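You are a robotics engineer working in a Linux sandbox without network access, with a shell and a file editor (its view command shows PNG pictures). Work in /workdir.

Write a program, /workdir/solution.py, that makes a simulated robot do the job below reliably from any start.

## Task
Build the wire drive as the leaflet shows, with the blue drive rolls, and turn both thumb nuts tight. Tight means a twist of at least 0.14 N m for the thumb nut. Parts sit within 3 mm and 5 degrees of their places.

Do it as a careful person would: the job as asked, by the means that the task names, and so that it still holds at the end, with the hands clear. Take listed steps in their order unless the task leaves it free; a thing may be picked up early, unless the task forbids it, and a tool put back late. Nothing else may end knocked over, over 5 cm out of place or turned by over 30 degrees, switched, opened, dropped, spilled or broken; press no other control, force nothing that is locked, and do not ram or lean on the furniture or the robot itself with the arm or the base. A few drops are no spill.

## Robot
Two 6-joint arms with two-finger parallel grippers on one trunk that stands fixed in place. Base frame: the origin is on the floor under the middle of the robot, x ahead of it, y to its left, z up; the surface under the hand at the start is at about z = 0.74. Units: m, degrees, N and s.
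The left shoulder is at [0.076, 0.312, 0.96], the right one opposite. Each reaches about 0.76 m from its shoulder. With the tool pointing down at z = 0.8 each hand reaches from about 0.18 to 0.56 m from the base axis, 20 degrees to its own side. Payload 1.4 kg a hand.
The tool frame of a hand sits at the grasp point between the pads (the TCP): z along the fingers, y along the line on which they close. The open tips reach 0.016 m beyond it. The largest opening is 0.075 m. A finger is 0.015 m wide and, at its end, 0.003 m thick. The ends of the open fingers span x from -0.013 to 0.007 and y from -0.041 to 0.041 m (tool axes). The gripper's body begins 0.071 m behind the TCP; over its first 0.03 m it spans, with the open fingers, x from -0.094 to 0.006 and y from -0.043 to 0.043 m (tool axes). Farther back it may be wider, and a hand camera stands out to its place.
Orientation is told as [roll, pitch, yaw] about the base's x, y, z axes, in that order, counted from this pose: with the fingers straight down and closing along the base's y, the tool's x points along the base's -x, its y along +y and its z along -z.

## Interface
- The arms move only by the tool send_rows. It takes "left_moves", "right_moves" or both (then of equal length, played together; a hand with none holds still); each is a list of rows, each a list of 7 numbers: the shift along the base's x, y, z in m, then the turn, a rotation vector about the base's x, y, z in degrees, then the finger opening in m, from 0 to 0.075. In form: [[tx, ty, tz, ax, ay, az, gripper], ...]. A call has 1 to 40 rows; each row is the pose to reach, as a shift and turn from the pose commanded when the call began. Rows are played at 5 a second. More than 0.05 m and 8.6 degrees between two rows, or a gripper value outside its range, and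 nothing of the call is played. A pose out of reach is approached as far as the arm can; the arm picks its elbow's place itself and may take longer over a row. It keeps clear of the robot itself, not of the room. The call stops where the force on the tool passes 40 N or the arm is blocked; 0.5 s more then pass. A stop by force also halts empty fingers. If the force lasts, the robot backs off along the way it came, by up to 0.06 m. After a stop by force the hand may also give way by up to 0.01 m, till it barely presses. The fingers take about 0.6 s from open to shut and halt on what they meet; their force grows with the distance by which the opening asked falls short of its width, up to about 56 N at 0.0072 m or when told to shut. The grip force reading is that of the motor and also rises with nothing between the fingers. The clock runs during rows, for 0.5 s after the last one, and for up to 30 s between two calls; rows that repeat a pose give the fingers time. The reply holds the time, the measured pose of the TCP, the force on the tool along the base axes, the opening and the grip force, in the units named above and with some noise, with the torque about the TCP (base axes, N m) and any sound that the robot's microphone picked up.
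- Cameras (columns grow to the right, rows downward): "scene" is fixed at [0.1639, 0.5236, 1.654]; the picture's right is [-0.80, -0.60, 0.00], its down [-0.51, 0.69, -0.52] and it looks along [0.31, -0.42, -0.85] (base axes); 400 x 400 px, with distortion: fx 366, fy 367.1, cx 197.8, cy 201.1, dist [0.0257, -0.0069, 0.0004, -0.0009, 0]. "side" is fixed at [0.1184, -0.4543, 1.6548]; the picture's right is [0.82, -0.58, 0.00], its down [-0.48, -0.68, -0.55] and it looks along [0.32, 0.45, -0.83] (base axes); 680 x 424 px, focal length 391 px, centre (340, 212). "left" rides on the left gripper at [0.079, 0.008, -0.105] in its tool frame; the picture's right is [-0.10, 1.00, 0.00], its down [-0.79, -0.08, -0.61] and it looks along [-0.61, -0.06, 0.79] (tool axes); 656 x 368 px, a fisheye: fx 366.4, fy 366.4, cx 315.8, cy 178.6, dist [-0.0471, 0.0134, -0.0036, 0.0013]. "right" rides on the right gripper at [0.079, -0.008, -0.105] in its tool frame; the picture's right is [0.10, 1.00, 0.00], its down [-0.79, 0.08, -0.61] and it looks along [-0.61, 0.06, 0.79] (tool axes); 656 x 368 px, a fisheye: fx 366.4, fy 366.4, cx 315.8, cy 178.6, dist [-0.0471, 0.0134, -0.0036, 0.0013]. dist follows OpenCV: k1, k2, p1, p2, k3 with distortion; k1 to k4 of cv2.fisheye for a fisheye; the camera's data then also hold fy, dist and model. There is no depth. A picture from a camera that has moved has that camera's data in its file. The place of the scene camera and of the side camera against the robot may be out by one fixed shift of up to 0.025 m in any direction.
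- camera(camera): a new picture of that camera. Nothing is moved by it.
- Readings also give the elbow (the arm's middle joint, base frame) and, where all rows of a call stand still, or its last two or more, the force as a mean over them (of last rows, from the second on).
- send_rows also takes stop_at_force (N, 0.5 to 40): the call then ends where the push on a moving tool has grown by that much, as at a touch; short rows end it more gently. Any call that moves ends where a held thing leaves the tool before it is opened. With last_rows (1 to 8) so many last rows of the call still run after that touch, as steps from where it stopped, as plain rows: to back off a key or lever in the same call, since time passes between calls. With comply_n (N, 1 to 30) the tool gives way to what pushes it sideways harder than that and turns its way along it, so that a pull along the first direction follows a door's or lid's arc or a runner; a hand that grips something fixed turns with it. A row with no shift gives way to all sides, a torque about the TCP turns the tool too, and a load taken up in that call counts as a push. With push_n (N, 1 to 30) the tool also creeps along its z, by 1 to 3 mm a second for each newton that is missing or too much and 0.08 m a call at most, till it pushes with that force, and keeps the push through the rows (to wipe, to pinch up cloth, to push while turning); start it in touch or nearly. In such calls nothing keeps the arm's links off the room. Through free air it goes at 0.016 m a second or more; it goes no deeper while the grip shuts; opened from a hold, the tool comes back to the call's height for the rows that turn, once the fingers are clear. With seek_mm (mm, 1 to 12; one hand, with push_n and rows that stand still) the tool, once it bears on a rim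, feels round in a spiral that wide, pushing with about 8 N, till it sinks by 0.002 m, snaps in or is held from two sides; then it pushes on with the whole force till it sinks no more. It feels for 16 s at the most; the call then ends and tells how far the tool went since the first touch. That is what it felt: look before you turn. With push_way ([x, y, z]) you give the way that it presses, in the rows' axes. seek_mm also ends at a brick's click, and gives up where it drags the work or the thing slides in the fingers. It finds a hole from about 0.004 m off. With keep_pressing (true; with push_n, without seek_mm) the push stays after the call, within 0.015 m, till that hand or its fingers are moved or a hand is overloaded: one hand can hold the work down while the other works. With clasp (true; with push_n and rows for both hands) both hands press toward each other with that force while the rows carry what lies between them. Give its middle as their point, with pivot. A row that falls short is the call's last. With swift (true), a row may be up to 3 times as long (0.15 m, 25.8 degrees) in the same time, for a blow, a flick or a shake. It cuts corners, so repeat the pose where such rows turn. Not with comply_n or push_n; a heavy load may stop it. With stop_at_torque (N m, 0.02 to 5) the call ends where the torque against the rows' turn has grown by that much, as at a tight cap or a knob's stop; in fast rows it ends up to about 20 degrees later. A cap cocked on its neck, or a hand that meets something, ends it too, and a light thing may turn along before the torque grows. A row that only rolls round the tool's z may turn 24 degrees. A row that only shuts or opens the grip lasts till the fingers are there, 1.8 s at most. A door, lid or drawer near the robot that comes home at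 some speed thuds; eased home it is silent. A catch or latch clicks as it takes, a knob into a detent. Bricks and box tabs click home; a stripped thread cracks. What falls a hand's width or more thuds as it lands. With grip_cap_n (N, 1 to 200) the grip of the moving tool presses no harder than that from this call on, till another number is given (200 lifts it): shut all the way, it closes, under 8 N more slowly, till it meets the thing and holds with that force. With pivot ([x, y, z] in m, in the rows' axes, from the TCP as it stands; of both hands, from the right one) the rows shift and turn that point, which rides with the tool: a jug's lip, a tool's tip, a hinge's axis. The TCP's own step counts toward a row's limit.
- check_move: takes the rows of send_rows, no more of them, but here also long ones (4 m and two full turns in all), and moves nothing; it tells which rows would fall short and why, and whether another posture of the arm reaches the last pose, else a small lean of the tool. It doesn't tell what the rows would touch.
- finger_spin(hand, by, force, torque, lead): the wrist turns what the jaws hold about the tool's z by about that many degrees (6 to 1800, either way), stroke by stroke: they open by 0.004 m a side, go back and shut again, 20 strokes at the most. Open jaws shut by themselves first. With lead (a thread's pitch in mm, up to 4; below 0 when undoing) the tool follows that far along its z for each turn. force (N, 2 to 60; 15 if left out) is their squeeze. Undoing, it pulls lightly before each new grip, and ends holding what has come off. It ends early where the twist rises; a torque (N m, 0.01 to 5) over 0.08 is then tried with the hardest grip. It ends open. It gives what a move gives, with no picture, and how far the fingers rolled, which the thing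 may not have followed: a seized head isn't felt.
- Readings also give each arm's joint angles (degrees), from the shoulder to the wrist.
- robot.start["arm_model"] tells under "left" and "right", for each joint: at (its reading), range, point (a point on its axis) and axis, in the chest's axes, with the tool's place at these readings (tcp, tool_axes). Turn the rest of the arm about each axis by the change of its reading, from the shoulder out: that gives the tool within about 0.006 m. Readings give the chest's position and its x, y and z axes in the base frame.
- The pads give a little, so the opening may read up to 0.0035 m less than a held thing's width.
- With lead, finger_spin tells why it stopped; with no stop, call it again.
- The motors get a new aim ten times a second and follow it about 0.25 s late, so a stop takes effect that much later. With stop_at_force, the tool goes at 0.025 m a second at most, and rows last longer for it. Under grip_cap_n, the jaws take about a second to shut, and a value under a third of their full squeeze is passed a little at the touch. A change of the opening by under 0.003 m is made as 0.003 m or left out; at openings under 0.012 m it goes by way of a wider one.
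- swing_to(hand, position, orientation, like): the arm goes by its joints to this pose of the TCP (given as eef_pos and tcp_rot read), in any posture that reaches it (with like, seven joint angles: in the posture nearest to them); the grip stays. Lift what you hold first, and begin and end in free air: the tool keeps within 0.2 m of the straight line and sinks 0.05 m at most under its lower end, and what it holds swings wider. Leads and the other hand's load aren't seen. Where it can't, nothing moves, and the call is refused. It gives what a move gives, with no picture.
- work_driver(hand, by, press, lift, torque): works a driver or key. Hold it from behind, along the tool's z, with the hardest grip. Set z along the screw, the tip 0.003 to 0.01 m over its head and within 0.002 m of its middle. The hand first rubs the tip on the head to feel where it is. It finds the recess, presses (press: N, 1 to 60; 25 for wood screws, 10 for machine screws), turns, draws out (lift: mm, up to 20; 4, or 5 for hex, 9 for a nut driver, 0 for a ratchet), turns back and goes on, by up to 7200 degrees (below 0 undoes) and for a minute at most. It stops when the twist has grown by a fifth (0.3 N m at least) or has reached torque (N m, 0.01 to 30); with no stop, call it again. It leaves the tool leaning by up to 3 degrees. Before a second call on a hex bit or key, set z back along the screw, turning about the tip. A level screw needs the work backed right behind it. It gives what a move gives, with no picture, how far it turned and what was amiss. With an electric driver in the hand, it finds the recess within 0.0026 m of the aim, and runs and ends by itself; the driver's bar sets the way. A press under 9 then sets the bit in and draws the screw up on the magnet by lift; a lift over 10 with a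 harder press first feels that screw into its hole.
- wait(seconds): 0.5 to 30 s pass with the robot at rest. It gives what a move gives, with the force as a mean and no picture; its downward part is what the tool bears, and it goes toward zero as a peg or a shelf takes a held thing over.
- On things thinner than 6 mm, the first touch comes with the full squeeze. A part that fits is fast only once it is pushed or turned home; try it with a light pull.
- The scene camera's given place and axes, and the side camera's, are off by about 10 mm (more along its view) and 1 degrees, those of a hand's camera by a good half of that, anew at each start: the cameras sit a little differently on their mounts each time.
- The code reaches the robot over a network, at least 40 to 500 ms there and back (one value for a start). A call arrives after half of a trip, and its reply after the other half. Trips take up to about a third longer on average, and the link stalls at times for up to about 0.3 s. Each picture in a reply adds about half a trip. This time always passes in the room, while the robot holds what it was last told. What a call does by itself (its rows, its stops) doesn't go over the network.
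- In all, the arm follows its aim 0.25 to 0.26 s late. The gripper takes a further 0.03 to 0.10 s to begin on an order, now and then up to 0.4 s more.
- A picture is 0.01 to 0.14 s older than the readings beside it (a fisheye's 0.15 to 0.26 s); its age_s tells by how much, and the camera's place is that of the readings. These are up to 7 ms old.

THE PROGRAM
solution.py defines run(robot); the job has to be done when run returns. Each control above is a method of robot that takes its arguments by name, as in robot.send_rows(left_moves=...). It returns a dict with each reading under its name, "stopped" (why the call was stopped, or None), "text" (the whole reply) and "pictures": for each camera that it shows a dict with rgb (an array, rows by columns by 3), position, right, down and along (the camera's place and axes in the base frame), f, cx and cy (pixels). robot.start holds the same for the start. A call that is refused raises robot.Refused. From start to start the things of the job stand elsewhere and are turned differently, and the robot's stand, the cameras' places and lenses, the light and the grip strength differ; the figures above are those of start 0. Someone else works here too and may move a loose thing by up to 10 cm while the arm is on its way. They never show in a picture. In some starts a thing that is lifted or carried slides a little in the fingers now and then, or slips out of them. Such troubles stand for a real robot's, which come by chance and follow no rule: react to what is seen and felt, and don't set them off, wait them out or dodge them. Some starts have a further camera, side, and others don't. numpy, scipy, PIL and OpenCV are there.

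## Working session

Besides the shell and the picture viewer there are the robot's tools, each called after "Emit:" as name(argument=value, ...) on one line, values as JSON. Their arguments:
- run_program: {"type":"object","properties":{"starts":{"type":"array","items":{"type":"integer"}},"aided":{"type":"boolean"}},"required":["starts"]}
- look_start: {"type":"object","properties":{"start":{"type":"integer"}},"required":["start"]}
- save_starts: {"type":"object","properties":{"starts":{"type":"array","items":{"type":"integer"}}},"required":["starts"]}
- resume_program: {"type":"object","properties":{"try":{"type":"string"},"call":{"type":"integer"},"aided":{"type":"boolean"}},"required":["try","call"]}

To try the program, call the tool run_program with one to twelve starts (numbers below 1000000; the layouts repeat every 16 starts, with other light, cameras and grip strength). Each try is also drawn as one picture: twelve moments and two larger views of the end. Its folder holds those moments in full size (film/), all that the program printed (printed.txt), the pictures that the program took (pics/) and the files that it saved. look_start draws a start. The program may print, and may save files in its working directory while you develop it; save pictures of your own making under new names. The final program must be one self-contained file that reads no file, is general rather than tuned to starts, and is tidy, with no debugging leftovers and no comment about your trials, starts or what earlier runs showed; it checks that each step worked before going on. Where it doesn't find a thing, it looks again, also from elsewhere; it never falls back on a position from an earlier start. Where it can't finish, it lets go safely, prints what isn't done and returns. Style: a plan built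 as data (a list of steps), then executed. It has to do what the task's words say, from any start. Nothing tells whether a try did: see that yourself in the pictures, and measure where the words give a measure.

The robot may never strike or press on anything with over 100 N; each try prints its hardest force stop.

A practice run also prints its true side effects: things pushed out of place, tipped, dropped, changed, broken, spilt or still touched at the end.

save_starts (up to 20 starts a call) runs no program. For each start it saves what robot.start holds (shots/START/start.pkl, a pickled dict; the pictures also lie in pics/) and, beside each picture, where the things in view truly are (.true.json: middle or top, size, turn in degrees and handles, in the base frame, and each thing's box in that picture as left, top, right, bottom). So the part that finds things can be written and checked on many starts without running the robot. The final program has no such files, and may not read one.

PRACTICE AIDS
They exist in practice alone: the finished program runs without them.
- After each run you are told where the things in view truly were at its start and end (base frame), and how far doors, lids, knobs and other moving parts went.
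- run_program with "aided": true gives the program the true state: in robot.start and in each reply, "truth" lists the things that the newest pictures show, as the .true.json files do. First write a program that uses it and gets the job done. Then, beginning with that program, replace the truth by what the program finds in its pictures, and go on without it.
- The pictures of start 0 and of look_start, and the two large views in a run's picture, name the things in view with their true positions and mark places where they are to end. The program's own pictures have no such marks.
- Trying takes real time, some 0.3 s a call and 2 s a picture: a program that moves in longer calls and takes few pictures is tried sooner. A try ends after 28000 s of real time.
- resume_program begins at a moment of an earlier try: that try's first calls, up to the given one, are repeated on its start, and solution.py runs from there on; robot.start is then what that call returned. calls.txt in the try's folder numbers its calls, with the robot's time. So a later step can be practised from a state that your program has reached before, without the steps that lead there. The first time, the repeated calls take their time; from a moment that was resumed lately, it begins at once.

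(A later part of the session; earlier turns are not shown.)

```bash
cd /workdir; wc -l src/*; cat src/a_math.py src/b_shape.py src/c_hand.py src/c_parts.py src/d_kinds.py
```

```text
   89 src/a_math.py
  126 src/b_shape.py
   46 src/c_hand.py
  124 src/c_parts.py
   58 src/d_kinds.py
  205 src/d_view.py
   63 src/e_chain.py
  192 src/f_arm.py
  192 src/g_find.py
   93 src/h_bench.py
  130 src/i_grips.py
  174 src/j_scout.py
   31 src/k_plan.py
  424 src/l_job.py
 1947 total
import functools
import itertools
import math

import cv2
import numpy as np
from scipy.spatial import ConvexHull


# ---------------------------------------------------------------- poses (4 x 4, millimetres)

DOWN = np.diag([-1.0, 1.0, -1.0, 1.0])
inv = np.linalg.inv
norm = np.linalg.norm


def unit(v):
    return np.asarray(v, float) / norm(v)


def wrap(degrees, period=360.0):
    return (degrees + period / 2) % period - period / 2


def rot(vector):
    return cv2.Rodrigues(np.asarray(vector, float).reshape(3, 1))[0]


def rotvec(matrix):
    r = matrix[:3, :3]
    v = np.array([r[2, 1] - r[1, 2], r[0, 2] - r[2, 0], r[1, 0] - r[0, 1]]) / 2
    sine, cosine = norm(v), (np.trace(r) - 1) / 2
    if sine < 1e-9:
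        return v if cosine > 0 else cv2.Rodrigues(np.ascontiguousarray(r))[0].ravel()
    return v * math.atan2(sine, cosine) / sine


def pose(place=(0, 0, 0), axes=None):
    t = np.eye(4)
    t[:3, 3] = place
    if axes is not None:
        t[:3, :3] = axes[:3, :3]
    return t


def shift(x=0.0, y=0.0, z=0.0):
    return pose((x, y, z))


def turn(axis, degrees):
    return pose(axes=rot(np.eye(3)["xyz".index(axis)] * math.radians(degrees)))


def twist(v):
    """The pose for a shift v[:3] and a rotation vector v[3:]."""
    return pose(v[:3], rot(v[3:]))


def untwist(t):
    return np.r_[t[:3, 3], rotvec(t)]


def apply(t, points):
    return np.asarray(points, float) @ t[:3, :3].T + t[:3, 3]


def heading(t):
    return math.degrees(math.atan2(t[1, 0] - t[0, 1], t[0, 0] + t[1, 1]))


def lean(t):
    return math.degrees(math.acos(min(1.0, max(-1.0, t[2, 2]))))


def angle(t):
    return math.degrees(norm(rotvec(t)))


def upright(t):
    return pose(t[:3, 3], turn("z", heading(t)))


def between(a, b, share):
    return pose(a[:3, 3] + share * (b[:3, 3] - a[:3, 3]),
                rot(share * rotvec(b @ inv(a))) @ a[:3, :3])


def cross(a, b):
    return a[..., [1, 2, 0]] * b[..., [2, 0, 1]] - a[..., [2, 0, 1]] * b[..., [1, 2, 0]]


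# ---------------------------------------------------------------- shapes made of simple solids

ALONG = {"z": np.eye(4), "x": turn("y", 90), "y": turn("x", -90)}


class Shape:
    """Cylinders and convex blocks, with the edges that a camera can see on them."""

    def __init__(self, step=1.5):
        self.step = step
        self.curves, self.barrels, self.cylinders, self.blocks, self.skin = [], [], [], [], []
        self.points = self.tangents = self.planes = None

    def line(self, a, b):
        a, b = np.asarray(a, float), np.asarray(b, float)
        n = max(2, round(norm(b - a) / self.step + 0.013))
        share = (np.arange(n)[:, None] + 0.5) / n
        self.curves.append((a + share * (b - a), np.tile(unit(b - a), (n, 1))))

    def loop(self, corners):
        for a, b in zip(corners, np.roll(corners, 1, axis=0)):
            self.line(a, b)

    def ring(self, centre, radius, axis="z"):
        n = max(12, round(2 * math.pi * radius / self.step))
        a = np.arange(n) * 2 * math.pi / n
        frame = pose(centre, ALONG[axis])
        self.curves.append((apply(frame, np.c_[radius * np.cos(a), radius * np.sin(a), 0 * a]),
                            np.c_[-np.sin(a), np.cos(a), 0 * a] @ frame[:3, :3].T))

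    def cylinder(self, foot, radius, length, axis="z", rims=(0, 1), sides=True):
        frame = pose(foot, ALONG[axis])
        self.cylinders.append((frame, radius, length))
        for end in rims:
            self.ring(apply(frame, (0, 0, end * length)), radius, axis)
        if sides:
            self.barrels.append((frame, radius, length))
        a, h = np.meshgrid(np.linspace(0, 2 * math.pi, max(8, int(radius * 2.5)), endpoint=False),
                           np.linspace(0, length, max(2, int(length / 3) + 1)))
        rim = np.c_[radius * np.cos(a).ravel(), radius * np.sin(a).ravel(), h.ravel()]
        self.skin += [apply(frame, rim * (k, k, 1)) for k in (1, 0.5)]

    def block(self, corners):
        corners = np.asarray(corners, float)
        planes = np.unique(ConvexHull(corners).equations.round(5), axis=0)
        self.blocks.append((planes, corners))

    def prism(self, outline, low, high, rims=(0, 1), sides=True):
        levels = [np.c_[outline, np.full(len(outline), float(z))] for z in (low, high)]
        self.block(np.vstack(levels))
        for end in rims:
            self.loop(levels[end])
        for a, b in zip(*levels) if sides else ():
            self.line(a, b)
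        for level in levels:
            for a, b in zip(level, np.roll(level, 1, axis=0)):
                self.skin.append(np.linspace(a, b, max(2, int(norm(b - a) / 3))))

    def box(self, xs, ys, zs, **options):
        self.prism(rectangle(xs, ys), *zs, **options)

    def done(self):
        self.points, self.tangents = (np.vstack(c) for c in zip(*self.curves))
        self.skin = np.vstack(self.skin) if self.skin else self.points
        everything = np.vstack([self.points, self.skin] + [c for _, c in self.blocks])
        self.centre = (everything.min(0) + everything.max(0)) / 2
        self.radius = norm(everything - self.centre, axis=1).max()
        return self

    def edges(self, eye):
        """Points and tangents of the fixed edges and of the barrels' outlines as seen from eye."""
        points, tangents = [self.points], [self.tangents]
        for frame, radius, length in self.barrels:
            e = (eye - frame[:3, 3]) @ frame[:3, :3]
            spread = math.acos(min(1.0, radius / max(math.hypot(e[0], e[1]), 1e-6)))
            n = max(2, round(length / self.step + 0.013))
            for a in math.atan2(e[1], e[0]) + np.array([-spread, spread]):
                foot = apply(frame, (radius * math.cos(a), radius * math.sin(a), 0))
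                points.append(foot + np.outer((np.arange(n) + 0.5) * length / n, frame[:3, 2]))
                tangents.append(np.tile(frame[:3, 2], (n, 1)))
        return np.vstack(points), np.vstack(tangents)

    def hides(self, eye, points, grow=-0.15):
        """Which of the points lie behind a solid, seen from eye."""
        way = points - eye
        reach = norm(way, axis=1)
        way = way / reach[:, None]
        along = way @ (self.centre - eye)
        near = (norm(self.centre - eye) ** 2 - along ** 2 < (self.radius + 3) ** 2) & (along - self.radius < reach)
        hidden = np.zeros(len(points), bool)
        if not near.any():
            return hidden
        way, reach = way[near], reach[near] - 0.3
        hit = np.zeros(len(way), bool)
        for frame, radius, length in self.cylinders:
            e, d = (eye - frame[:3, 3]) @ frame[:3, :3], way @ frame[:3, :3] + 1e-9
            a, b = d[:, 0] ** 2 + d[:, 1] ** 2, d[:, 0] * e[0] + d[:, 1] * e[1]
            square = b * b - a * (e[0] ** 2 + e[1] ** 2 - (radius + grow) ** 2)
            root = np.sqrt(np.maximum(square, 0))
            low, high = (-grow - e[2]) / d[:, 2], (length + grow - e[2]) / d[:, 2]
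            enter = np.maximum(np.maximum((-b - root) / a, np.minimum(low, high)), 0)
            hit |= enter < np.minimum(np.minimum((root - b) / a, np.maximum(low, high)), reach)
        for planes, _ in self.blocks:
            slope = way @ planes[:, :3].T + 1e-9
            meets = (grow - planes[:, :3] @ eye - planes[:, 3]) / slope
            enter = np.where(slope < 0, meets, 0).max(1)
            hit |= enter < np.minimum(np.where(slope > 0, meets, 1e9).min(1), reach)
        hidden[near] = hit
        return hidden

    def distance(self, points):
        """About how far each point lies outside the solids (below 0 inside)."""
        least = np.full(len(points), 1e3)
        for frame, radius, length in self.cylinders:
            p = (points - frame[:3, 3]) @ frame[:3, :3]
            out, over = np.hypot(p[:, 0], p[:, 1]) - radius, np.abs(p[:, 2] - length / 2) - length / 2
            least = np.minimum(least, np.where((out > 0) & (over > 0), np.hypot(out, over), np.maximum(out, over)))
        for planes, _ in self.blocks:
            least = np.minimum(least, (points @ planes[:, :3].T + planes[:, 3]).max(1))
        return least


def rectangle(xs, ys):
    return np.array([(xs[0], ys[0]), (xs[1], ys[0]), (xs[1], ys[1]), (xs[0], ys[1])], float)


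# ---------------------------------------------------------------- the hand, in its tool frame

TIP = 18.3
FINGER = {16.0: (-0.8, 2.7), -9.6: (0.7, 7.3), -26.0: (1.7, 14.1), -33.0: (2.1, 17.0),
          -40.0: (2.5, 19.9), -48.0: (3.0, 23.3), -62.0: (3.8, 23.3)}
FINGER_BLOCKS = (((7, 16.0), (-3, 16.0), (7, -9.6), (-28.6, -9.6)),
                 ((7, -9.6), (-28.6, -9.6), (-45, -26.0), (7, -48.0), (-45, -48.0), (7, -62.0), (-45, -62.0)),
                 ((-45, -26.0), (-75, -33.0), (-94, -40.0), (-94, -62.0), (-45, -62.0)))


@functools.lru_cache(maxsize=64)
def hand_shape(opening):
    """Both fingers at this opening, and the gripper's body."""
    s = Shape(1.0)
    for side in (-1, 1):
        def corner(x, z, outer):
            return x, side * (opening / 2 + FINGER[z][outer]), z

        for block in FINGER_BLOCKS:
            s.block([corner(x, z, outer) for x, z in block for outer in (0, 1)])
        path = [corner(7, z, outer) for z, outer in ((-48.0, 0), (16.0, 0), (16.0, 1), (-9.6, 1), (-48.0, 1), (-62.0, 1))]
        for a, b in list(zip(path, path[1:])) + [(corner(-3, 16.0, 0), end) for end in (corner(7, 16.0, 0), corner(-45, -26.0, 0))]:
            s.line(a, b)
    s.box((-94, 7), (-opening / 2 - 23, opening / 2 + 23), (-72, -62), rims=(), sides=False)
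    s.box((-94, 7), (-45, 45), (-101, -66), rims=(), sides=False)
    s.cylinder((-44, 0, -200), 31, 100, rims=(), sides=False)
    return s.done()


@functools.lru_cache(maxsize=64)
def hand_cloud(opening):
    """Points on the hand's surface, close together at the fingertips, for collision checks."""
    points = []
    heights = sorted(FINGER)
    for z in np.r_[TIP, 16:-12:-2.5, -14:-63:-6]:
        far = np.interp(z, (-40, -33, -26, 16), (-94, -75, -45, -3))
        xs = np.linspace(far, 7, max(4, min(9, int((7 - far) / 3.5))))
        for outer in (0, 1):
            y = opening / 2 + np.interp(z, heights, [FINGER[h][outer] for h in heights])
            points += [(x, side * y, z) for x in xs for side in (-1, 1)]
    points += [(x, y, z) for x in np.linspace(-94, 7, 8) for y in np.linspace(-45, 45, 7) for z in (-64, -101)]
    points += [(79 + x, y, -105 + z) for x in (-16, 16) for y in (-24, 0, 24) for z in (-16, 16)]
    points += [(32 * math.cos(a) - 44, 32 * math.sin(a), z) for a in np.arange(10) * math.pi / 5 for z in range(-120, -221, -25)]
    return np.array(points)


# ---------------------------------------------------------------- the wire drive
# The plate's frame: x along the wire from inlet to outlet, y towards the motor, z up from its top face.
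# A part's frame has its origin in its foot, under its bore where it has one, and lies like the plate's when fitted.

TABLE = -50.0
STUD_TOP = 28.1
SMALL_PIN = (0.0, -33.5)
STUDS = ((-31.0, -20.2), (31.0, -20.2))
ARM_PINS = ((-14.0, 46.2), (14.0, 46.2))
SIDE_PINS = ((-69.9, 19.2), (69.9, 19.2))
MIDDLE_POCKET, INLET_POCKET = (0.0, 0.0), (-68.9, 0.0)


def plate_shape():
    s = Shape(2.0)
    s.box((-87.9, 87.9), (-57.9, 61.9), (-11.4, 0))
    s.cylinder((*SMALL_PIN, 0), 3.9, 14.5)
    for side, stud, arm_pin, side_pin in zip((-1, 1), STUDS, ARM_PINS, SIDE_PINS):
        s.ring((side * 79.9, -49.7, 0), 3.85)
        s.cylinder((*stud, 0), 4.95, 20)
        s.cylinder((*stud, 20), 3.65, 8.1, rims=(1,))
        s.cylinder((*arm_pin, 0), 3.9, 28.9)
        s.cylinder((*side_pin, 0), 2.9, 21)
    for (x, y), (a, b) in ((MIDDLE_POCKET, (12.4, 7.35)), (INLET_POCKET, (10.3, 8.35))):
        s.loop(np.c_[rectangle((x - a, x + a), (y - b, y + b)), np.zeros(4)])
    s.box((60.1, 77.4), (-7.45, 7.45), (0, 21.8))
    s.cylinder((77.4, 0, 14.4), 5.25, 32.1, "x")
    s.cylinder((48, 0, 14.4), 2.1, 12.1, "x")
    s.cylinder((0, 43, -28.8), 16.4, 78.2, "y", rims=(1,))
    s.box((-36.8, 36.8), (-47.6, 43), (-44.7, -11.4), rims=(), sides=False)
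    s.box((-69.9, 69.9), (-57.5, 60), (TABLE, -44.7), rims=(1,), sides=False)
    s.box((-98, 98), (-11, 11), (TABLE, -42), rims=(), sides=False)
    return s.done()


def gear_shape(teeth, tip, root, hub, bore, height):
    s = Shape(0.9)
    a = (np.arange(teeth)[:, None] + (-0.39, -0.12, 0.12, 0.39)).ravel() * 2 * math.pi / teeth
    r = np.tile((root, tip, tip, root), teeth)
    s.loop(np.c_[r * np.cos(a), r * np.sin(a), np.full(len(a), 8.3)])
    s.cylinder((0, 0, 0), root + 0.5, 8.2, rims=(), sides=False)
    s.cylinder((0, 0, 8.3), hub, height - 8.3, rims=(1,))
    s.ring((0, 0, height), bore)
    return s.done()


def roll_shape():
    s = Shape(1.2)
    s.cylinder((0, 0, 0.3), 19.95, 11.3)
    s.ring((0, 0, 11.6), 11.35)
    for z in (4.85, 7.15):
        s.ring((0, 0, z), 19.95)
    return s.done()


def nut_shape():
    s = Shape(0.9)
    s.cylinder((0, 0, 0.3), 13.1, 14.5)
    s.ring((0, 0, 14.8), 4.5)
    return s.done()


def middle_guide_shape():
    s = Shape(1.2)
    s.box((-11.85, 11.85), (-6.87, 6.87), (0.2, 33.8))
    return s.done()


def inlet_guide_shape():
    s = Shape(1.2)
    s.box((-9.78, 9.78), (-7.72, 7.72), (0.1, 33.9))
    s.cylinder((9.78, 0, 20.8), 1.7, 10.9, "x", rims=(1,))
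    s.cylinder((-22, 0, 20.8), 4.5, 12.2, "x", rims=(1,), sides=False)
    s.cylinder((-22, 0, 20.8), 7.25, 3, "x", rims=(0,), sides=False)
    return s.done()


def arm_shape(side):
    """A pressure arm whose fork points to that side."""
    s = Shape(1.2)
    flip = np.array([side, 1])
    cheek = np.array([(10.2, 5.4), (6.6, -25.9), (9.4, -34.1), (14.6, -36.7), (22.4, -36.0), (42.2, -3.4), (42.2, 5.4)])
    s.cylinder((0, 0, 0), 10.6, 27.4, rims=(1,))
    s.ring((0, 0, 27.4), 4.2)
    s.prism(rectangle((15.9, 39.6), (-8.1, 3.7)) * flip, 27.9, 42)
    s.cylinder((side * 16.7, -26, 8.2), 20, 11)
    s.ring((side * 16.7, -26, 27.9), 4.9)
    s.prism(cheek * flip, 22.5, 27.9, rims=(1,), sides=False)
    s.prism(cheek * flip, 0, 4.7, rims=(), sides=False)
    for z in (4.7, 22.5):
        s.line((*cheek[4] * flip, z), (*cheek[5] * flip, z))
    s.prism(rectangle((10.2, 42.2), (-4.5, 5.4)) * flip, 0, 22.5, rims=(), sides=False)
    s.prism(rectangle((42.2, 66), (-4.5, 5.6)) * flip, 0, 7.4)
    for prong in ((42.2, 51.9), (60.2, 66)):
        s.prism(rectangle(prong, (-4.5, 5.6)) * flip, 7.4, 21.3, rims=(1,))
    return s.done()


def tensioner_shape():
    s = Shape(1.2)
    s.cylinder((0, 0, 0.3), 8.1, 23.3)
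    s.ring((0, 0, 23.6), 3.35)
    s.cylinder((0, 7, 12), 2.2, 28, "y", rims=())
    s.cylinder((0, 35, 12), 6.3, 5.5, "y")
    s.cylinder((0, 40.5, 12), 11.55, 22.8, "y")
    return s.done()


def leaflet_shape():
    """The sheet leans back from the x axis, on a flat foot."""
    s = Shape(8.0)
    sheet = np.array([(-210, 0, 0), (210, 0, 0), (210, 134, 265), (-210, 134, 265)], float)
    s.loop(sheet)
    s.block(np.vstack([sheet, [(-210, 193, 0), (210, 193, 0)]]))
    return s.done()


def platform_shape():
    """The board that carries the arms, in the base frame."""
    s = Shape(50.0)
    s.box((-75, 172), (-432, 432), (840, 893))
    return s.done()


MAT, BLUE, GREEN, RED, YELLOW, BRASS, STEEL, BLACK, OTHER, HIDDEN = range(10)


class Kind:
    """A kind of part and how it is taken: about an upright through hold, with the fingertips down to one of the floors.

    widths maps the directions of closing that are allowed (degrees from the part's y) to the width between the pads.
    """

    def __init__(self, name, count, weight, shape, colours, floors, widths, hold=(0, 0), period=360):
        self.name, self.count, self.weight, self.shape, self.colours = name, count, weight, shape, colours
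        self.floors, self.widths, self.hold, self.period = floors, widths, hold, period
        self.height = shape.skin[:, 2].max()
        self.round, self.flat = period < 90, len(widths) <= 4
        self.worth = np.zeros(HIDDEN + 1, np.float32)
        self.worth[[MAT, *colours]] = [-1, 1] + [0.6] * (len(colours) - 1)


def all_round(width):
    return dict.fromkeys(range(0, 360, 15), width)


def four_ways(thickness, length):
    return {0: thickness, 90: length, 180: thickness, 270: length}


PLATE, LEAFLET, PLATFORM = plate_shape(), leaflet_shape(), platform_shape()
SMALL_GEAR = Kind("small gear", 1, 0.4, gear_shape(12, 13.45, 11.95, 8.96, 4.03, 18), (BRASS, YELLOW, BLACK), (9.8,), all_round(18), period=30)
LARGE_GEAR = Kind("large gear", 2, 0.9, gear_shape(20, 20.9, 19.15, 10.67, 5.07, 20), (STEEL, BLACK), (10.2,), all_round(21.3), period=18)
BLUE_ROLL = Kind("blue drive roll", 2, 0.75, roll_shape(), (BLUE, STEEL, BLACK), (2.0,), all_round(40), period=0)
YELLOW_ROLL = Kind("yellow drive roll", 2, 0.75, BLUE_ROLL.shape, (YELLOW, BRASS, STEEL, BLACK), (2.0,), all_round(40), period=0)
NUT = Kind("thumb nut", 2, 0.25, nut_shape(), (BLACK, STEEL, BRASS), (3.5,), all_round(26), period=0)
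MIDDLE_GUIDE = Kind("middle guide", 1, 0.9, middle_guide_shape(), (BRASS, YELLOW), (20.0, 25.0), four_ways(13.8, 23.7), period=180)
INLET_GUIDE = Kind("inlet guide", 1, 0.3, inlet_guide_shape(), (GREEN, BRASS), (20.0, 25.0), {0: 15.5, 180: 15.5})
LEFT_ARM = Kind("left pressure arm", 1, 1.75, arm_shape(-1), (STEEL, BLACK), (30.0, 33.5), four_ways(11.8, 23.7), (-27.7, -2.2))
RIGHT_ARM = Kind("right pressure arm", 1, 1.75, arm_shape(1), (STEEL, BLACK), (30.0, 33.5), four_ways(11.8, 23.7), (27.7, -2.2))
TENSIONER = Kind("tensioner", 2, 0.8, tensioner_shape(), (RED, BLACK, STEEL), (11.0, 15.7), all_round(16.2))
KINDS = (SMALL_GEAR, LARGE_GEAR, BLUE_ROLL, YELLOW_ROLL, NUT, MIDDLE_GUIDE, INLET_GUIDE, LEFT_ARM, RIGHT_ARM, TENSIONER)


class Thing:
    """One part. When it is lost, place tells where it was last and searches how often it has been looked for since.

    failures lists the arms and poses that didn't get it.
    """

    def __init__(self, kind, place, score=1.0):
        self.kind, self.place, self.score = kind, place, score
        self.lost, self.searches, self.failures = False, 0, []

    @property
    def middle(self):
        return apply(self.place, self.kind.shape.centre)

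    def covers(self, point):
        return self.kind.shape.distance(apply(inv(self.place), [(*point[:2], self.middle[2])]))[0] < 6
```

```bash
cd /workdir; cat src/d_view.py src/e_chain.py src/f_arm.py
```

```text
# ---------------------------------------------------------------- pictures and fitting shapes to them

class View:
    """One picture with its lens; frame is the camera's pose in the base frame."""

    def __init__(self, picture):
        self.rgb = np.asarray(picture["rgb"])[:, :, :3]
        self.size = np.array(self.rgb.shape[1::-1])
        self.focal = np.array([picture["f"], picture.get("fy") or picture["f"]], float)
        self.middle = np.array([picture["cx"], picture["cy"]], float) - 0.5
        self.fisheye = picture.get("model") == "fisheye"
        given = picture.get("dist")
        self.dist = np.zeros(5) if given is None else np.asarray(given, float)
        u, _, v = np.linalg.svd(np.array([picture[k] for k in ("right", "down", "along")], float).T)
        self.given = pose(np.asarray(picture["position"], float) * 1000, u @ v)
        self.frame = self.given
        self.covers = []
        self.tints = self._tensor = self._maps = None

    def pixels(self, points):
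        """Pixels of points given in the camera's own frame."""
        d = self.dist
        if self.fisheye:
            r = np.hypot(points[..., 0], points[..., 1]) + 1e-9
            t = np.arctan2(r, points[..., 2])
            s = t * t
            flat = points[..., :2] * (t * (1 + s * (d[0] + s * (d[1] + s * (d[2] + s * d[3])))) / r)[..., None]
        else:
            flat = points[..., :2] / np.maximum(points[..., 2:], 1e-6)
            s = np.minimum((flat ** 2).sum(-1, keepdims=True), 2.0)
            flat = flat * (1 + s * (d[0] + s * (d[1] + s * d[4])))
        return flat * self.focal + self.middle

    def project(self, points):
        return self.pixels(apply(inv(self.frame), points))

    def rays(self, pixels):
        """Directions in the base frame."""
        d = self.dist
        flat = (np.asarray(pixels, float) - self.middle) / self.focal
        bent = norm(flat, axis=-1, keepdims=True) + 1e-9
        t = bent
        for _ in range(6):
            s = t * t
            t = bent / (1 + s * (d[0] + s * (d[1] + s * (d[2] + s * d[3] if self.fisheye else d[4]))))
        t = t if self.fisheye else np.arctan(t)
        return np.concatenate([flat / bent * np.sin(t), np.cos(t)], -1) @ self.frame[:3, :3].T

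    def on_level(self, pixels, z):
        way = self.rays(pixels)
        return self.frame[:3, 3] + way * (z - self.frame[2, 3]) / np.minimum(way[..., 2:], -1e-3)

    def inside(self, pixels, margin=2):
        return np.all((pixels >= margin) & (pixels <= self.size - 1 - margin), axis=-1)

    @property
    def tensor(self):
        """Squared colour gradients (xx, xy, yy) at twice the picture's size, in units of a faint edge."""
        if self._tensor is None:
            colour = self.rgb.astype(np.float32) * np.float32(110 / np.clip(np.median(self.rgb[..., 1]), 50, 160))
            colour = cv2.transform(colour, np.float32([[0.4, 0.4, 0.2], [0.6, -0.6, 0], [0.3, 0.3, -0.6]]))
            colour = cv2.GaussianBlur(cv2.resize(colour, None, fx=2, fy=2, interpolation=cv2.INTER_CUBIC), (0, 0), 1.0)
            gx, gy = (cv2.Scharr(colour, cv2.CV_32F, *order, scale=1 / 16) for order in ((1, 0), (0, 1)))
            add = np.ones((1, 3), np.float32)
            tensor = cv2.merge([cv2.transform(a * b, add) for a, b in ((gx, gx), (gx, gy), (gy, gy))])
            grain = math.sqrt(np.percentile(tensor[::7, ::7, 0] + tensor[::7, ::7, 2], 35))
            self._tensor = tensor / np.float32((2.0 + 1.5 * grain) ** 2)
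        return self._tensor

    def strength(self, pixels, normals):
        """Gradient across the normals, and how purely it runs that way; pixels is (n, m, 2)."""
        t = cv2.remap(self.tensor, (pixels * 2 + 0.5).astype(np.float32), None, cv2.INTER_LINEAR)
        x, y = normals[:, :1], normals[:, 1:]
        across = np.maximum(t[..., 0] * x * x + 2 * t[..., 1] * x * y + t[..., 2] * y * y, 0)
        return np.sqrt(across), across / (t[..., 0] + t[..., 2] + 1e-6)

    def candidates(self, pixels, normals, reach):
        """Offsets along the normals of the edges within reach, and their weights."""
        offsets = np.arange(-reach - 0.5, reach + 0.6, 0.5)
        s, pure = self.strength(pixels[:, None] + offsets[None, :, None] * normals[:, None], normals)
        a, b, c = s[:, :-2], s[:, 1:-1], s[:, 2:]
        peak = (b > a) & (b >= c)
        fine = 0.25 * (c - a) / np.maximum(2 * b - a - c, 1e-6)
        return offsets[1:-1] + np.where(peak, fine, 0), peak * pure[:, 1:-1] ** 5 * b * b / (1 + b * b)

    @property
    def maps(self):
        """Thinned and blurred edges for each of eight directions, at half size."""
        if self._maps is None:
            t = cv2.resize(self.tensor, tuple(map(int, self.size)), interpolation=cv2.INTER_AREA)
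            total = t[..., 0] + t[..., 2] + 1e-6
            self._maps = []
            for a in np.arange(8) * math.pi / 8:
                x, y = math.cos(a), math.sin(a)
                across = t[..., 0] * x * x + 2 * t[..., 1] * x * y + t[..., 2] * y * y
                pure = (across / total) ** 2
                edge = cv2.dilate(pure ** 2 * pure * across / (3 + across), np.ones((2, 2), np.uint8), anchor=(0, 0))[::2, ::2]
                self._maps.append(cv2.GaussianBlur(edge, (0, 0), 0.9) - 0.7 * cv2.GaussianBlur(edge, (0, 0), 4))
            self._maps = np.array(self._maps)
        return self._maps


def outline(view, shape, place, others=()):
    """The shape's visible edge points: in its own frame, their pixels, the normals there, and pixels per mm."""
    to_camera = inv(view.frame) @ place
    eye = inv(to_camera)[:3, 3]
    points, tangents = shape.edges(eye)
    seen = apply(to_camera, points)
    keep = (seen[:, 2] > 5) & view.inside(view.pixels(seen), 3)
    points, tangents = points[keep], tangents[keep]
    keep = ~shape.hides(eye, points)
    for group, grow in ((others, 0.4), (view.covers, 1.2)):
        for other, where in group:
            if keep.any():
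                change = inv(where) @ place
                keep[keep] = ~other.hides(apply(change, eye), apply(change, points[keep]), grow)
    points, tangents = points[keep], tangents[keep]
    seen = apply(to_camera, points)
    pixels = view.pixels(seen)
    way = view.pixels(seen + 0.1 * tangents @ to_camera[:3, :3].T) - pixels
    length = norm(way, axis=1) + 1e-9
    return points, pixels, np.c_[-way[:, 1], way[:, 0]] / length[:, None], length * 10


def evidence(view, shape, place, others, sigma):
    """Normal equations for a small move of the shape in its own frame; its matched and its whole edge length."""
    points, pixels, normals, scale = outline(view, shape, place, others)
    if len(points) < 4:
        return np.zeros((6, 6)), np.zeros(6), 0.0, 0.0
    offsets, weights = view.candidates(pixels, normals, math.ceil(2.5 * sigma))
    weights = weights * np.exp(-offsets ** 2 / (2 * sigma ** 2))
    total = weights.sum(1)
    miss = (weights * offsets).sum(1) / (total + 1e-9)
    length = np.minimum(scale * shape.step, 5.0)
    trust = total / (total + 0.15) * length / (12 * sigma ** 2)
    to_camera = inv(view.frame) @ place
    seen = apply(to_camera, points)
    slope = np.stack([((view.pixels(seen + 0.01 * to_camera[:3, k]) - pixels) * normals).sum(1) for k in range(3)], 1) * 100
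    rows = np.hstack([slope, cross(points, slope)])
    return (rows.T * trust) @ rows, rows.T @ (trust * miss), (weights.max(1) * length).sum(), length.sum()


class Fit:
    def __init__(self, place, score, length, information):
        self.place, self.score, self.length, self.information = place, score, length, information
        self.gain = (score - 0.2) * length


def belief(shifts, turns):
    """Information for standard deviations along (mm) and about (degrees) a shape's own axes."""
    return np.diag(np.r_[np.broadcast_to(shifts, 3), np.radians(np.broadcast_to(turns, 3))] ** -2.0)


def fit(views, shape, start, prior, others=(), expected=None, sigmas=(3, 2, 1.4, 1, 0.8, 0.8)):
    """Moves the shape from start until its edges lie on those of the pictures."""
    place, expected = start, start if expected is None else expected
    for sigma in sigmas:
        for _ in range(2):
            left, right, matched, length = map(sum, zip(*(evidence(v, shape, place, others, sigma) for v in views)))
            step = np.linalg.solve(left + prior, right - prior @ untwist(inv(expected) @ place))
            place = place @ twist(step)
            if step @ left @ step < 0.05:
                break
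    return Fit(place, matched / max(length, 1e-6), length, left)


def best_slides(view, shape, place, others, reach, count=3):
    """The slides of the shape's picture, within reach pixels, at which its edges match best."""
    _, pixels, normals, scale = outline(view, shape, place, others)
    if len(pixels) < 8:
        return []
    pick = slice(None, None, max(1, len(pixels) // 300))
    pixels, normals, scale = pixels[pick], normals[pick], np.minimum(scale[pick] * shape.step, 5.0)
    r = int(reach / 2) + 1
    maps = np.pad(view.maps, ((0, 0), (r, r + 1), (r, r + 1)))
    way = np.round(np.arctan2(normals[:, 1], normals[:, 0]) * 8 / math.pi).astype(int) % 8
    total = np.zeros((2 * r + 1, 2 * r + 1), np.float32)
    for k, (u, v), weight in zip(way, np.round((pixels - 0.5) / 2).astype(int), scale / scale.sum()):
        total += maps[k, v:v + 2 * r + 1, u:u + 2 * r + 1] * np.float32(weight)
    rows, columns = np.nonzero(total >= cv2.dilate(total, np.ones((5, 5), np.uint8)))
    order = np.argsort(-total[rows, columns])[:count]
    middle = pixels.mean(0)
    return [(total[rows[i], columns[i]], middle, middle + 2.0 * np.array([columns[i] - r, rows[i] - r])) for i in order]


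def swung(view, place, old, new):
    """The place turned about the camera so that what showed at pixel old shows at pixel new."""
    about = pose(view.frame[:3, 3])
    return about @ pose(axes=rot(cross(view.rays(old), view.rays(new)))) @ inv(about) @ place


def search(view, shape, guesses, reach, prior, others=(), count=3, sigmas=(4, 3, 2, 1.4, 1, 0.8)):
    """The best fit of the shape within reach pixels of any of the guesses."""
    starts = [(score, swung(view, guess, old, new)) for guess in guesses
              for score, old, new in best_slides(view, shape, guess, others, reach, 2)]
    fits = [fit([view], shape, start, prior, others, sigmas=sigmas)
            for _, start in sorted(starts, key=lambda s: -s[0])[:count]]
    return max(fits, key=lambda f: f.gain, default=Fit(guesses[0], 0.0, 0.0, np.zeros((6, 6))))


def nearer(view, place, share):
    eye = view.frame[:3, 3]
    return pose(eye + share * (place[:3, 3] - eye), place)


# ---------------------------------------------------------------- an arm's joints

JOINTS = [0, 1, 3, 4, 5, 6]


class Chain:
    """The six joints of one arm: a swivel, three parallel hinges, and two wrist axes that meet."""

    def __init__(self, start, side):
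        model = start["arm_model"][side]
        chest = pose(np.array(start["chest position"]) * 1000, np.array(start["chest axes"]).T)
        self.rest = np.array(model["at"], float)[JOINTS]
        self.range = np.array(model["range"], float)[JOINTS]
        self.points = apply(chest, np.array(model["point"])[JOINTS] * 1000)
        self.axes = np.array([unit(chest[:3, :3] @ a) for a in np.array(model["axis"])[JOINTS]])
        u, _, v = np.linalg.svd(np.array(model["tool_axes"]).T)
        self.tool = chest @ pose(np.array(model["tcp"]) * 1000, u @ v)
        along = np.linalg.lstsq(np.c_[self.axes[5], -self.axes[4]], self.points[4] - self.points[5], rcond=None)[0]
        wrist = self.points[5] + along[0] * self.axes[5]
        self.wrist = apply(inv(self.tool), wrist)
        self.base = self.points[0] * (1, 1, 0)
        out = cross(self.axes[1], np.array([0, 0, 1.0]))
        joints = [complex(p[2], (p - self.base) @ out) for p in (*self.points[1:4], wrist)]
        self.shoulder, self.links = joints[0], np.abs(np.diff(joints))
        self.zero = 0.0
        self.signs = np.array([np.sign(self.axes[0, 2]), 1, 1, 1, 1, 1])
        for k in (4, 5):
            change = self.solve(self.forward(self.rest + np.eye(6)[k])) - self.solve(self.tool)
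            self.signs[k] = np.sign(change[k])
        self.zero = self.rest - self.solve(self.tool)

    def frames(self, q):
        """How each link has moved from its rest, and the joints' points and axes."""
        moved, points, axes = np.eye(4), [], []
        for point, axis, change in zip(self.points, self.axes, np.radians(q - self.rest)):
            points.append(apply(moved, point))
            axes.append(moved[:3, :3] @ axis)
            r = rot(axis * change)
            moved = moved @ pose(point - r @ point, r)
        return moved, np.array(points), np.array(axes)

    def forward(self, q):
        return self.frames(q)[0] @ self.tool

    def solve(self, tool):
        """The joint angles for a tool pose; out of reach, the elbow's angle falls below its range."""
        wrist = apply(tool, self.wrist) - self.base
        swivel = math.atan2(wrist[1], wrist[0])
        out, side = np.array([math.cos(swivel), math.sin(swivel), 0]), np.array([-math.sin(swivel), math.cos(swivel), 0])
        z = tool[:3, 2]
        last = complex(z[2], z @ out)
        span = complex(wrist[2], wrist @ out) - self.links[2] * last / abs(last) - self.shoulder
        a, b = self.links[:2]
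        cosine = (abs(span) ** 2 - a * a - b * b) / (2 * a * b)
        bend = math.acos(max(cosine, -1.0)) if cosine < 1 else -math.sqrt(2 * (cosine - 1))
        upper = np.angle(span) - math.atan2(b * math.sin(bend), a + b * math.cos(bend))
        hinge = unit(cross(side, z))
        roll = math.atan2(tool[:3, 1] @ hinge, tool[:3, 0] @ hinge)
        angles = np.degrees([swivel, upper, bend, np.angle(last) - upper - bend, math.asin(z @ side), roll])
        middle = self.range.mean(1)
        return middle + wrap(self.signs * angles + self.zero - middle)


# ---------------------------------------------------------------- moving one arm

# The joints stick within about these angles of their aim. Shaking the aim by as much lets them creep to it.
STICKING = np.array([0.28, 0.62, -0.52, 0.6, 0.4, 0.45])
STIFFNESS = np.array([1400.0, 1400, 1500, 165, 165, 165])  # N mm per degree
FADING = (2.2, -2.0, 1.8, -1.6, 1.4, -1.2, 1.0, -0.8, 0.0, 0.0)
TABLE_HEIGHT = 740.0
LEAST_BEND = 12.0
DEGREES = np.r_[np.ones(3), np.full(3, math.pi / 180)]
# What the readings miss: the six joints' offsets, the flange's shift and turn, and the foot's shift and tilt.
USUAL_ERRORS = np.r_[0, -0.25, 0.6, 0.25, 0, 0, -1.1, 0.2, -4.0, 0, 0.15, 0, 0, 0, -4, 0, -0.95]
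ERROR_SPREADS = np.r_[0.6, 0.5, 0.6, 2.8, 2.0, 1.6, 1.3, 0.9, 1.0, 0.25, 0.25, 0.2, 11, 4, 4, 0.35, 0.3]


class Trouble(Exception):
    """A step did not work out."""


def read_pose(reply, side):
    roll, pitch, yaw = reply[side + "_tcp_rot"]
    return pose(np.array(reply[side + "_eef_pos"]) * 1000, turn("z", yaw) @ turn("y", pitch) @ turn("x", roll) @ DOWN)


def pointing(yaw, tilt):
    """The tool pointing down, then tipped away from its camera and turned about the upright."""
    return turn("z", yaw) @ turn("y", -tilt) @ DOWN


def mount_of(view, tool, opening):
    """The camera's true pose in the tool's frame, from where the fingers show in its picture."""
    view.frame = given = inv(tool) @ view.given
    shape, fits = hand_shape(round(opening)), []
    for depth in (-14, -7, 0, 7, 14):
        place = pose(given[:3, 2] * depth)
        for _, old, new in best_slides(view, shape, place, (), 50, 2):
            start = pose(place[:3, 3] + (view.rays(new) - view.rays(old)) * 110)
            fits.append(fit([view], shape, start, belief(7, 0.35), expected=np.eye(4), sigmas=(4, 3, 2, 1.4, 1, 0.8)))
    return inv(max(fits, key=lambda f: f.score).place) @ given


def flex(angles):
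    """How far the joints give under the arm's weight beyond what their motors read."""
    upper, fore, hand = np.sin(np.radians(np.cumsum(angles[1:4])))
    return np.array([0, 0.67 * upper + 0.39 * fore + 0.12 * hand, -0.48 * fore - 0.15 * hand, 0.7 * hand, 0, 0])


class Arm:
    """Moves the tool to true poses, making up for the joints' friction and for the errors of their readings."""

    def __init__(self, robot, side, start):
        self.robot, self.side = robot, side
        self.chain = Chain(start, side)
        self.set_errors(USUAL_ERRORS)
        self.sag = np.array([0, -0.2, -0.12, 0, 0, 0])
        self.update(start)
        self.command, self.lead, self.load = self.read, np.zeros(6), None
        self.outward = 1 if side == "left" else -1
        self.home = self.polar(40 * self.outward, 270, TABLE_HEIGHT + 250, 0)
        self.asked = min(self.opening, 75.0)
        self.lens = View(start["pictures"][side])
        self.mount = mount_of(self.lens, self.read, self.opening)

    def polar(self, bearing, radius, height, tilt, yaw=0):
        """The tool's pose this far from the arm's foot, facing away from it."""
        return pose(apply(pose(self.chain.base, turn("z", bearing)), (radius, 0, height)), pointing(bearing + yaw, tilt))

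    def update(self, reply):
        self.reply = reply
        self.read = read_pose(reply, self.side)
        self.opening = reply[self.side + "_opening"] * 1000
        self.moment = np.array(reply[self.side + "_moment"], float)

    def foot(self, errors):
        middle = self.chain.base + (0, 0, TABLE_HEIGHT + 130)
        return pose(middle) @ twist(np.r_[errors[12:], 0] * DEGREES) @ pose(-middle)

    def true(self, angles, errors):
        """The tool's pose at these readings."""
        return self.foot(errors) @ self.chain.forward(angles + errors[:6] + flex(angles)) @ twist(errors[6:12] * DEGREES)

    def angles(self, tool):
        """The readings at which the tool truly has this pose."""
        q = self.chain.solve(self.from_foot @ tool @ self.from_flange) - self.errors[:6]
        return q - flex(q - flex(q))

    def drawn_in(self, tool):
        """The pose, moved toward the arm's foot as far as it takes to bring it within reach."""
        inward = pose(unit((self.chain.base - tool[:3, 3]) * (1, 1, 0)) * 2)
        for _ in range(100):
            if self.angles(tool)[2] > LEAST_BEND:
                break
            tool = inward @ tool
        return tool

    def set_errors(self, errors):
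        self.errors, self.from_foot, self.from_flange = errors, inv(self.foot(errors)), inv(twist(errors[6:12] * DEGREES))

    @property
    def tool(self):
        return self.true(self.chain.solve(self.read), self.errors)

    @property
    def aim(self):
        return self.true(self.chain.solve(self.command) - self.lead, self.errors)

    def look(self):
        view = View(self.robot.camera(camera=self.side)["pictures"][self.side])
        view.arm, view.angles, view.hand = self, self.chain.solve(self.read), hand_shape(round(self.opening))
        return self.placed(view)

    def placed(self, view):
        """Sets the view's pose by what is now known of the arm."""
        view.tool = self.true(view.angles, self.errors)
        view.frame = view.tool @ self.mount
        view.covers = [(view.hand, view.tool)]
        return view

    def lead_for(self, angles, press):
        """How far the joints' aims must lead to bear the load's weight, and to press its foot down with this force."""
        if self.load is None:
            return self.sag.copy()
        moved, points, axes = self.chain.frames(angles)
        place, kind = moved @ self.chain.tool @ self.load.held, self.load.kind
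        middle, foot = (cross(axes, point - points)[:, 2] for point in apply(place, (kind.shape.centre, (0, 0, 0))))
        return self.sag + (middle * kind.weight - foot * press) / STIFFNESS

    def play(self, tools, shakes=(), opening=None, presses=0.0, **options):
        """Sends the poses as rows, the last of them shaken."""
        self.asked = self.asked if opening is None else float(np.clip(opening, 0, 75))
        shakes = np.r_[np.zeros(len(tools) - len(shakes)), shakes]
        low, high = (self.chain.range + (2, -2)).T
        size = 3 if options.get("swift") else 1
        last, commands = self.chain.solve(self.command), [self.command]
        for tool, shake, press in zip(tools, shakes, np.broadcast_to(presses, len(tools))):
            q = self.angles(tool)
            self.lead = self.lead_for(q, press)
            q = np.clip(q + self.lead + STICKING * shake, low + (0, 0, 5, 0, 0, 0), high)
            for count in itertools.count(1):
                steps = commands[-1:] + [self.chain.forward(last + (q - last) * (k + 1) / count) for k in range(count)]
                if all(norm((b - a)[:3, 3]) < 48 * size and angle(b @ inv(a)) < 8.4 * size for a, b in zip(steps, steps[1:])):
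                    break
            last, commands = q, commands + steps[1:]
        del commands[0]
        for first in range(0, len(commands), 40):
            part = commands[first:first + 40]
            rows = [[*((c[:3, 3] - self.command[:3, 3]) / 1000).tolist(),
                     *np.degrees(rotvec(c @ inv(self.command))).tolist(), self.asked / 1000] for c in part]
            self.update(self.robot.send_rows(**{self.side + "_moves": rows}, **options))
            self.command = part[-1]
            if self.reply["stopped"] or "out of reach" in self.reply["text"]:
                self.command, self.lead = self.read, np.zeros(6)
                return False
        return True

    def way(self, *goals, step=40.0, begin=None):
        """Poses along straight lines that bend round the arm's own foot, turning as the joints do."""
        here, tools = self.aim if begin is None else begin, []
        for goal in goals:
            a, b = self.angles(here), self.angles(goal)
            turned = sum(angle(self.chain.forward(a + (b - a) * (k + 1) / 4) @ inv(self.chain.forward(a + (b - a) * k / 4)))
                         for k in range(4))
            count = max(math.ceil(norm(goal[:3, 3] - here[:3, 3]) / step), math.ceil(turned / 6.5),
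                        math.ceil(np.abs(b - a).max() / 9), 1)
            least = min(330, *(norm((end[:3, 3] - self.chain.base)[:2]) for end in (here, goal)))
            for share in np.arange(1, count) / count:
                point = here[:3, 3] + share * (goal[:3, 3] - here[:3, 3]) - self.chain.base
                point[:2] *= max(1, least / norm(point[:2]))
                tools.append(pose(point + self.chain.base, self.true(a + share * (b - a), self.errors)))
            tools.append(goal)
            here = goal
        return tools

    def follow(self, tools, shakes=(), opening=None):
        if not self.play(tools, shakes, opening):
            raise Trouble("the %s arm stopped short: %s" % (self.side, self.reply["stopped"] or "out of reach"))

    def go(self, *goals, opening=None, step=40.0):
        self.follow(self.way(*goals, step=step) + [goals[-1]] * 4, opening=opening)

    def settle(self, *goals, step=3.5):
        """Creeps there and comes to rest in the middle of the friction, so that further small moves are exact."""
        tools = self.way(*goals, step=step)
        self.follow(tools + [goals[-1]] * len(FADING), np.r_[1.3 * (-1.0) ** np.arange(len(tools), 0, -1), FADING])
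        miss = self.chain.solve(self.command) - self.chain.solve(self.read) - self.lead
        LOG("settled", self.side, miss, self.sag, self.chain.solve(self.read)[2])
        if np.abs(miss).max() < 1.0:
            self.sag += 0.35 * np.clip(miss, -0.5, 0.5)

    def grip(self, opening, **options):
        self.play([self.aim], opening=opening, **options)
```

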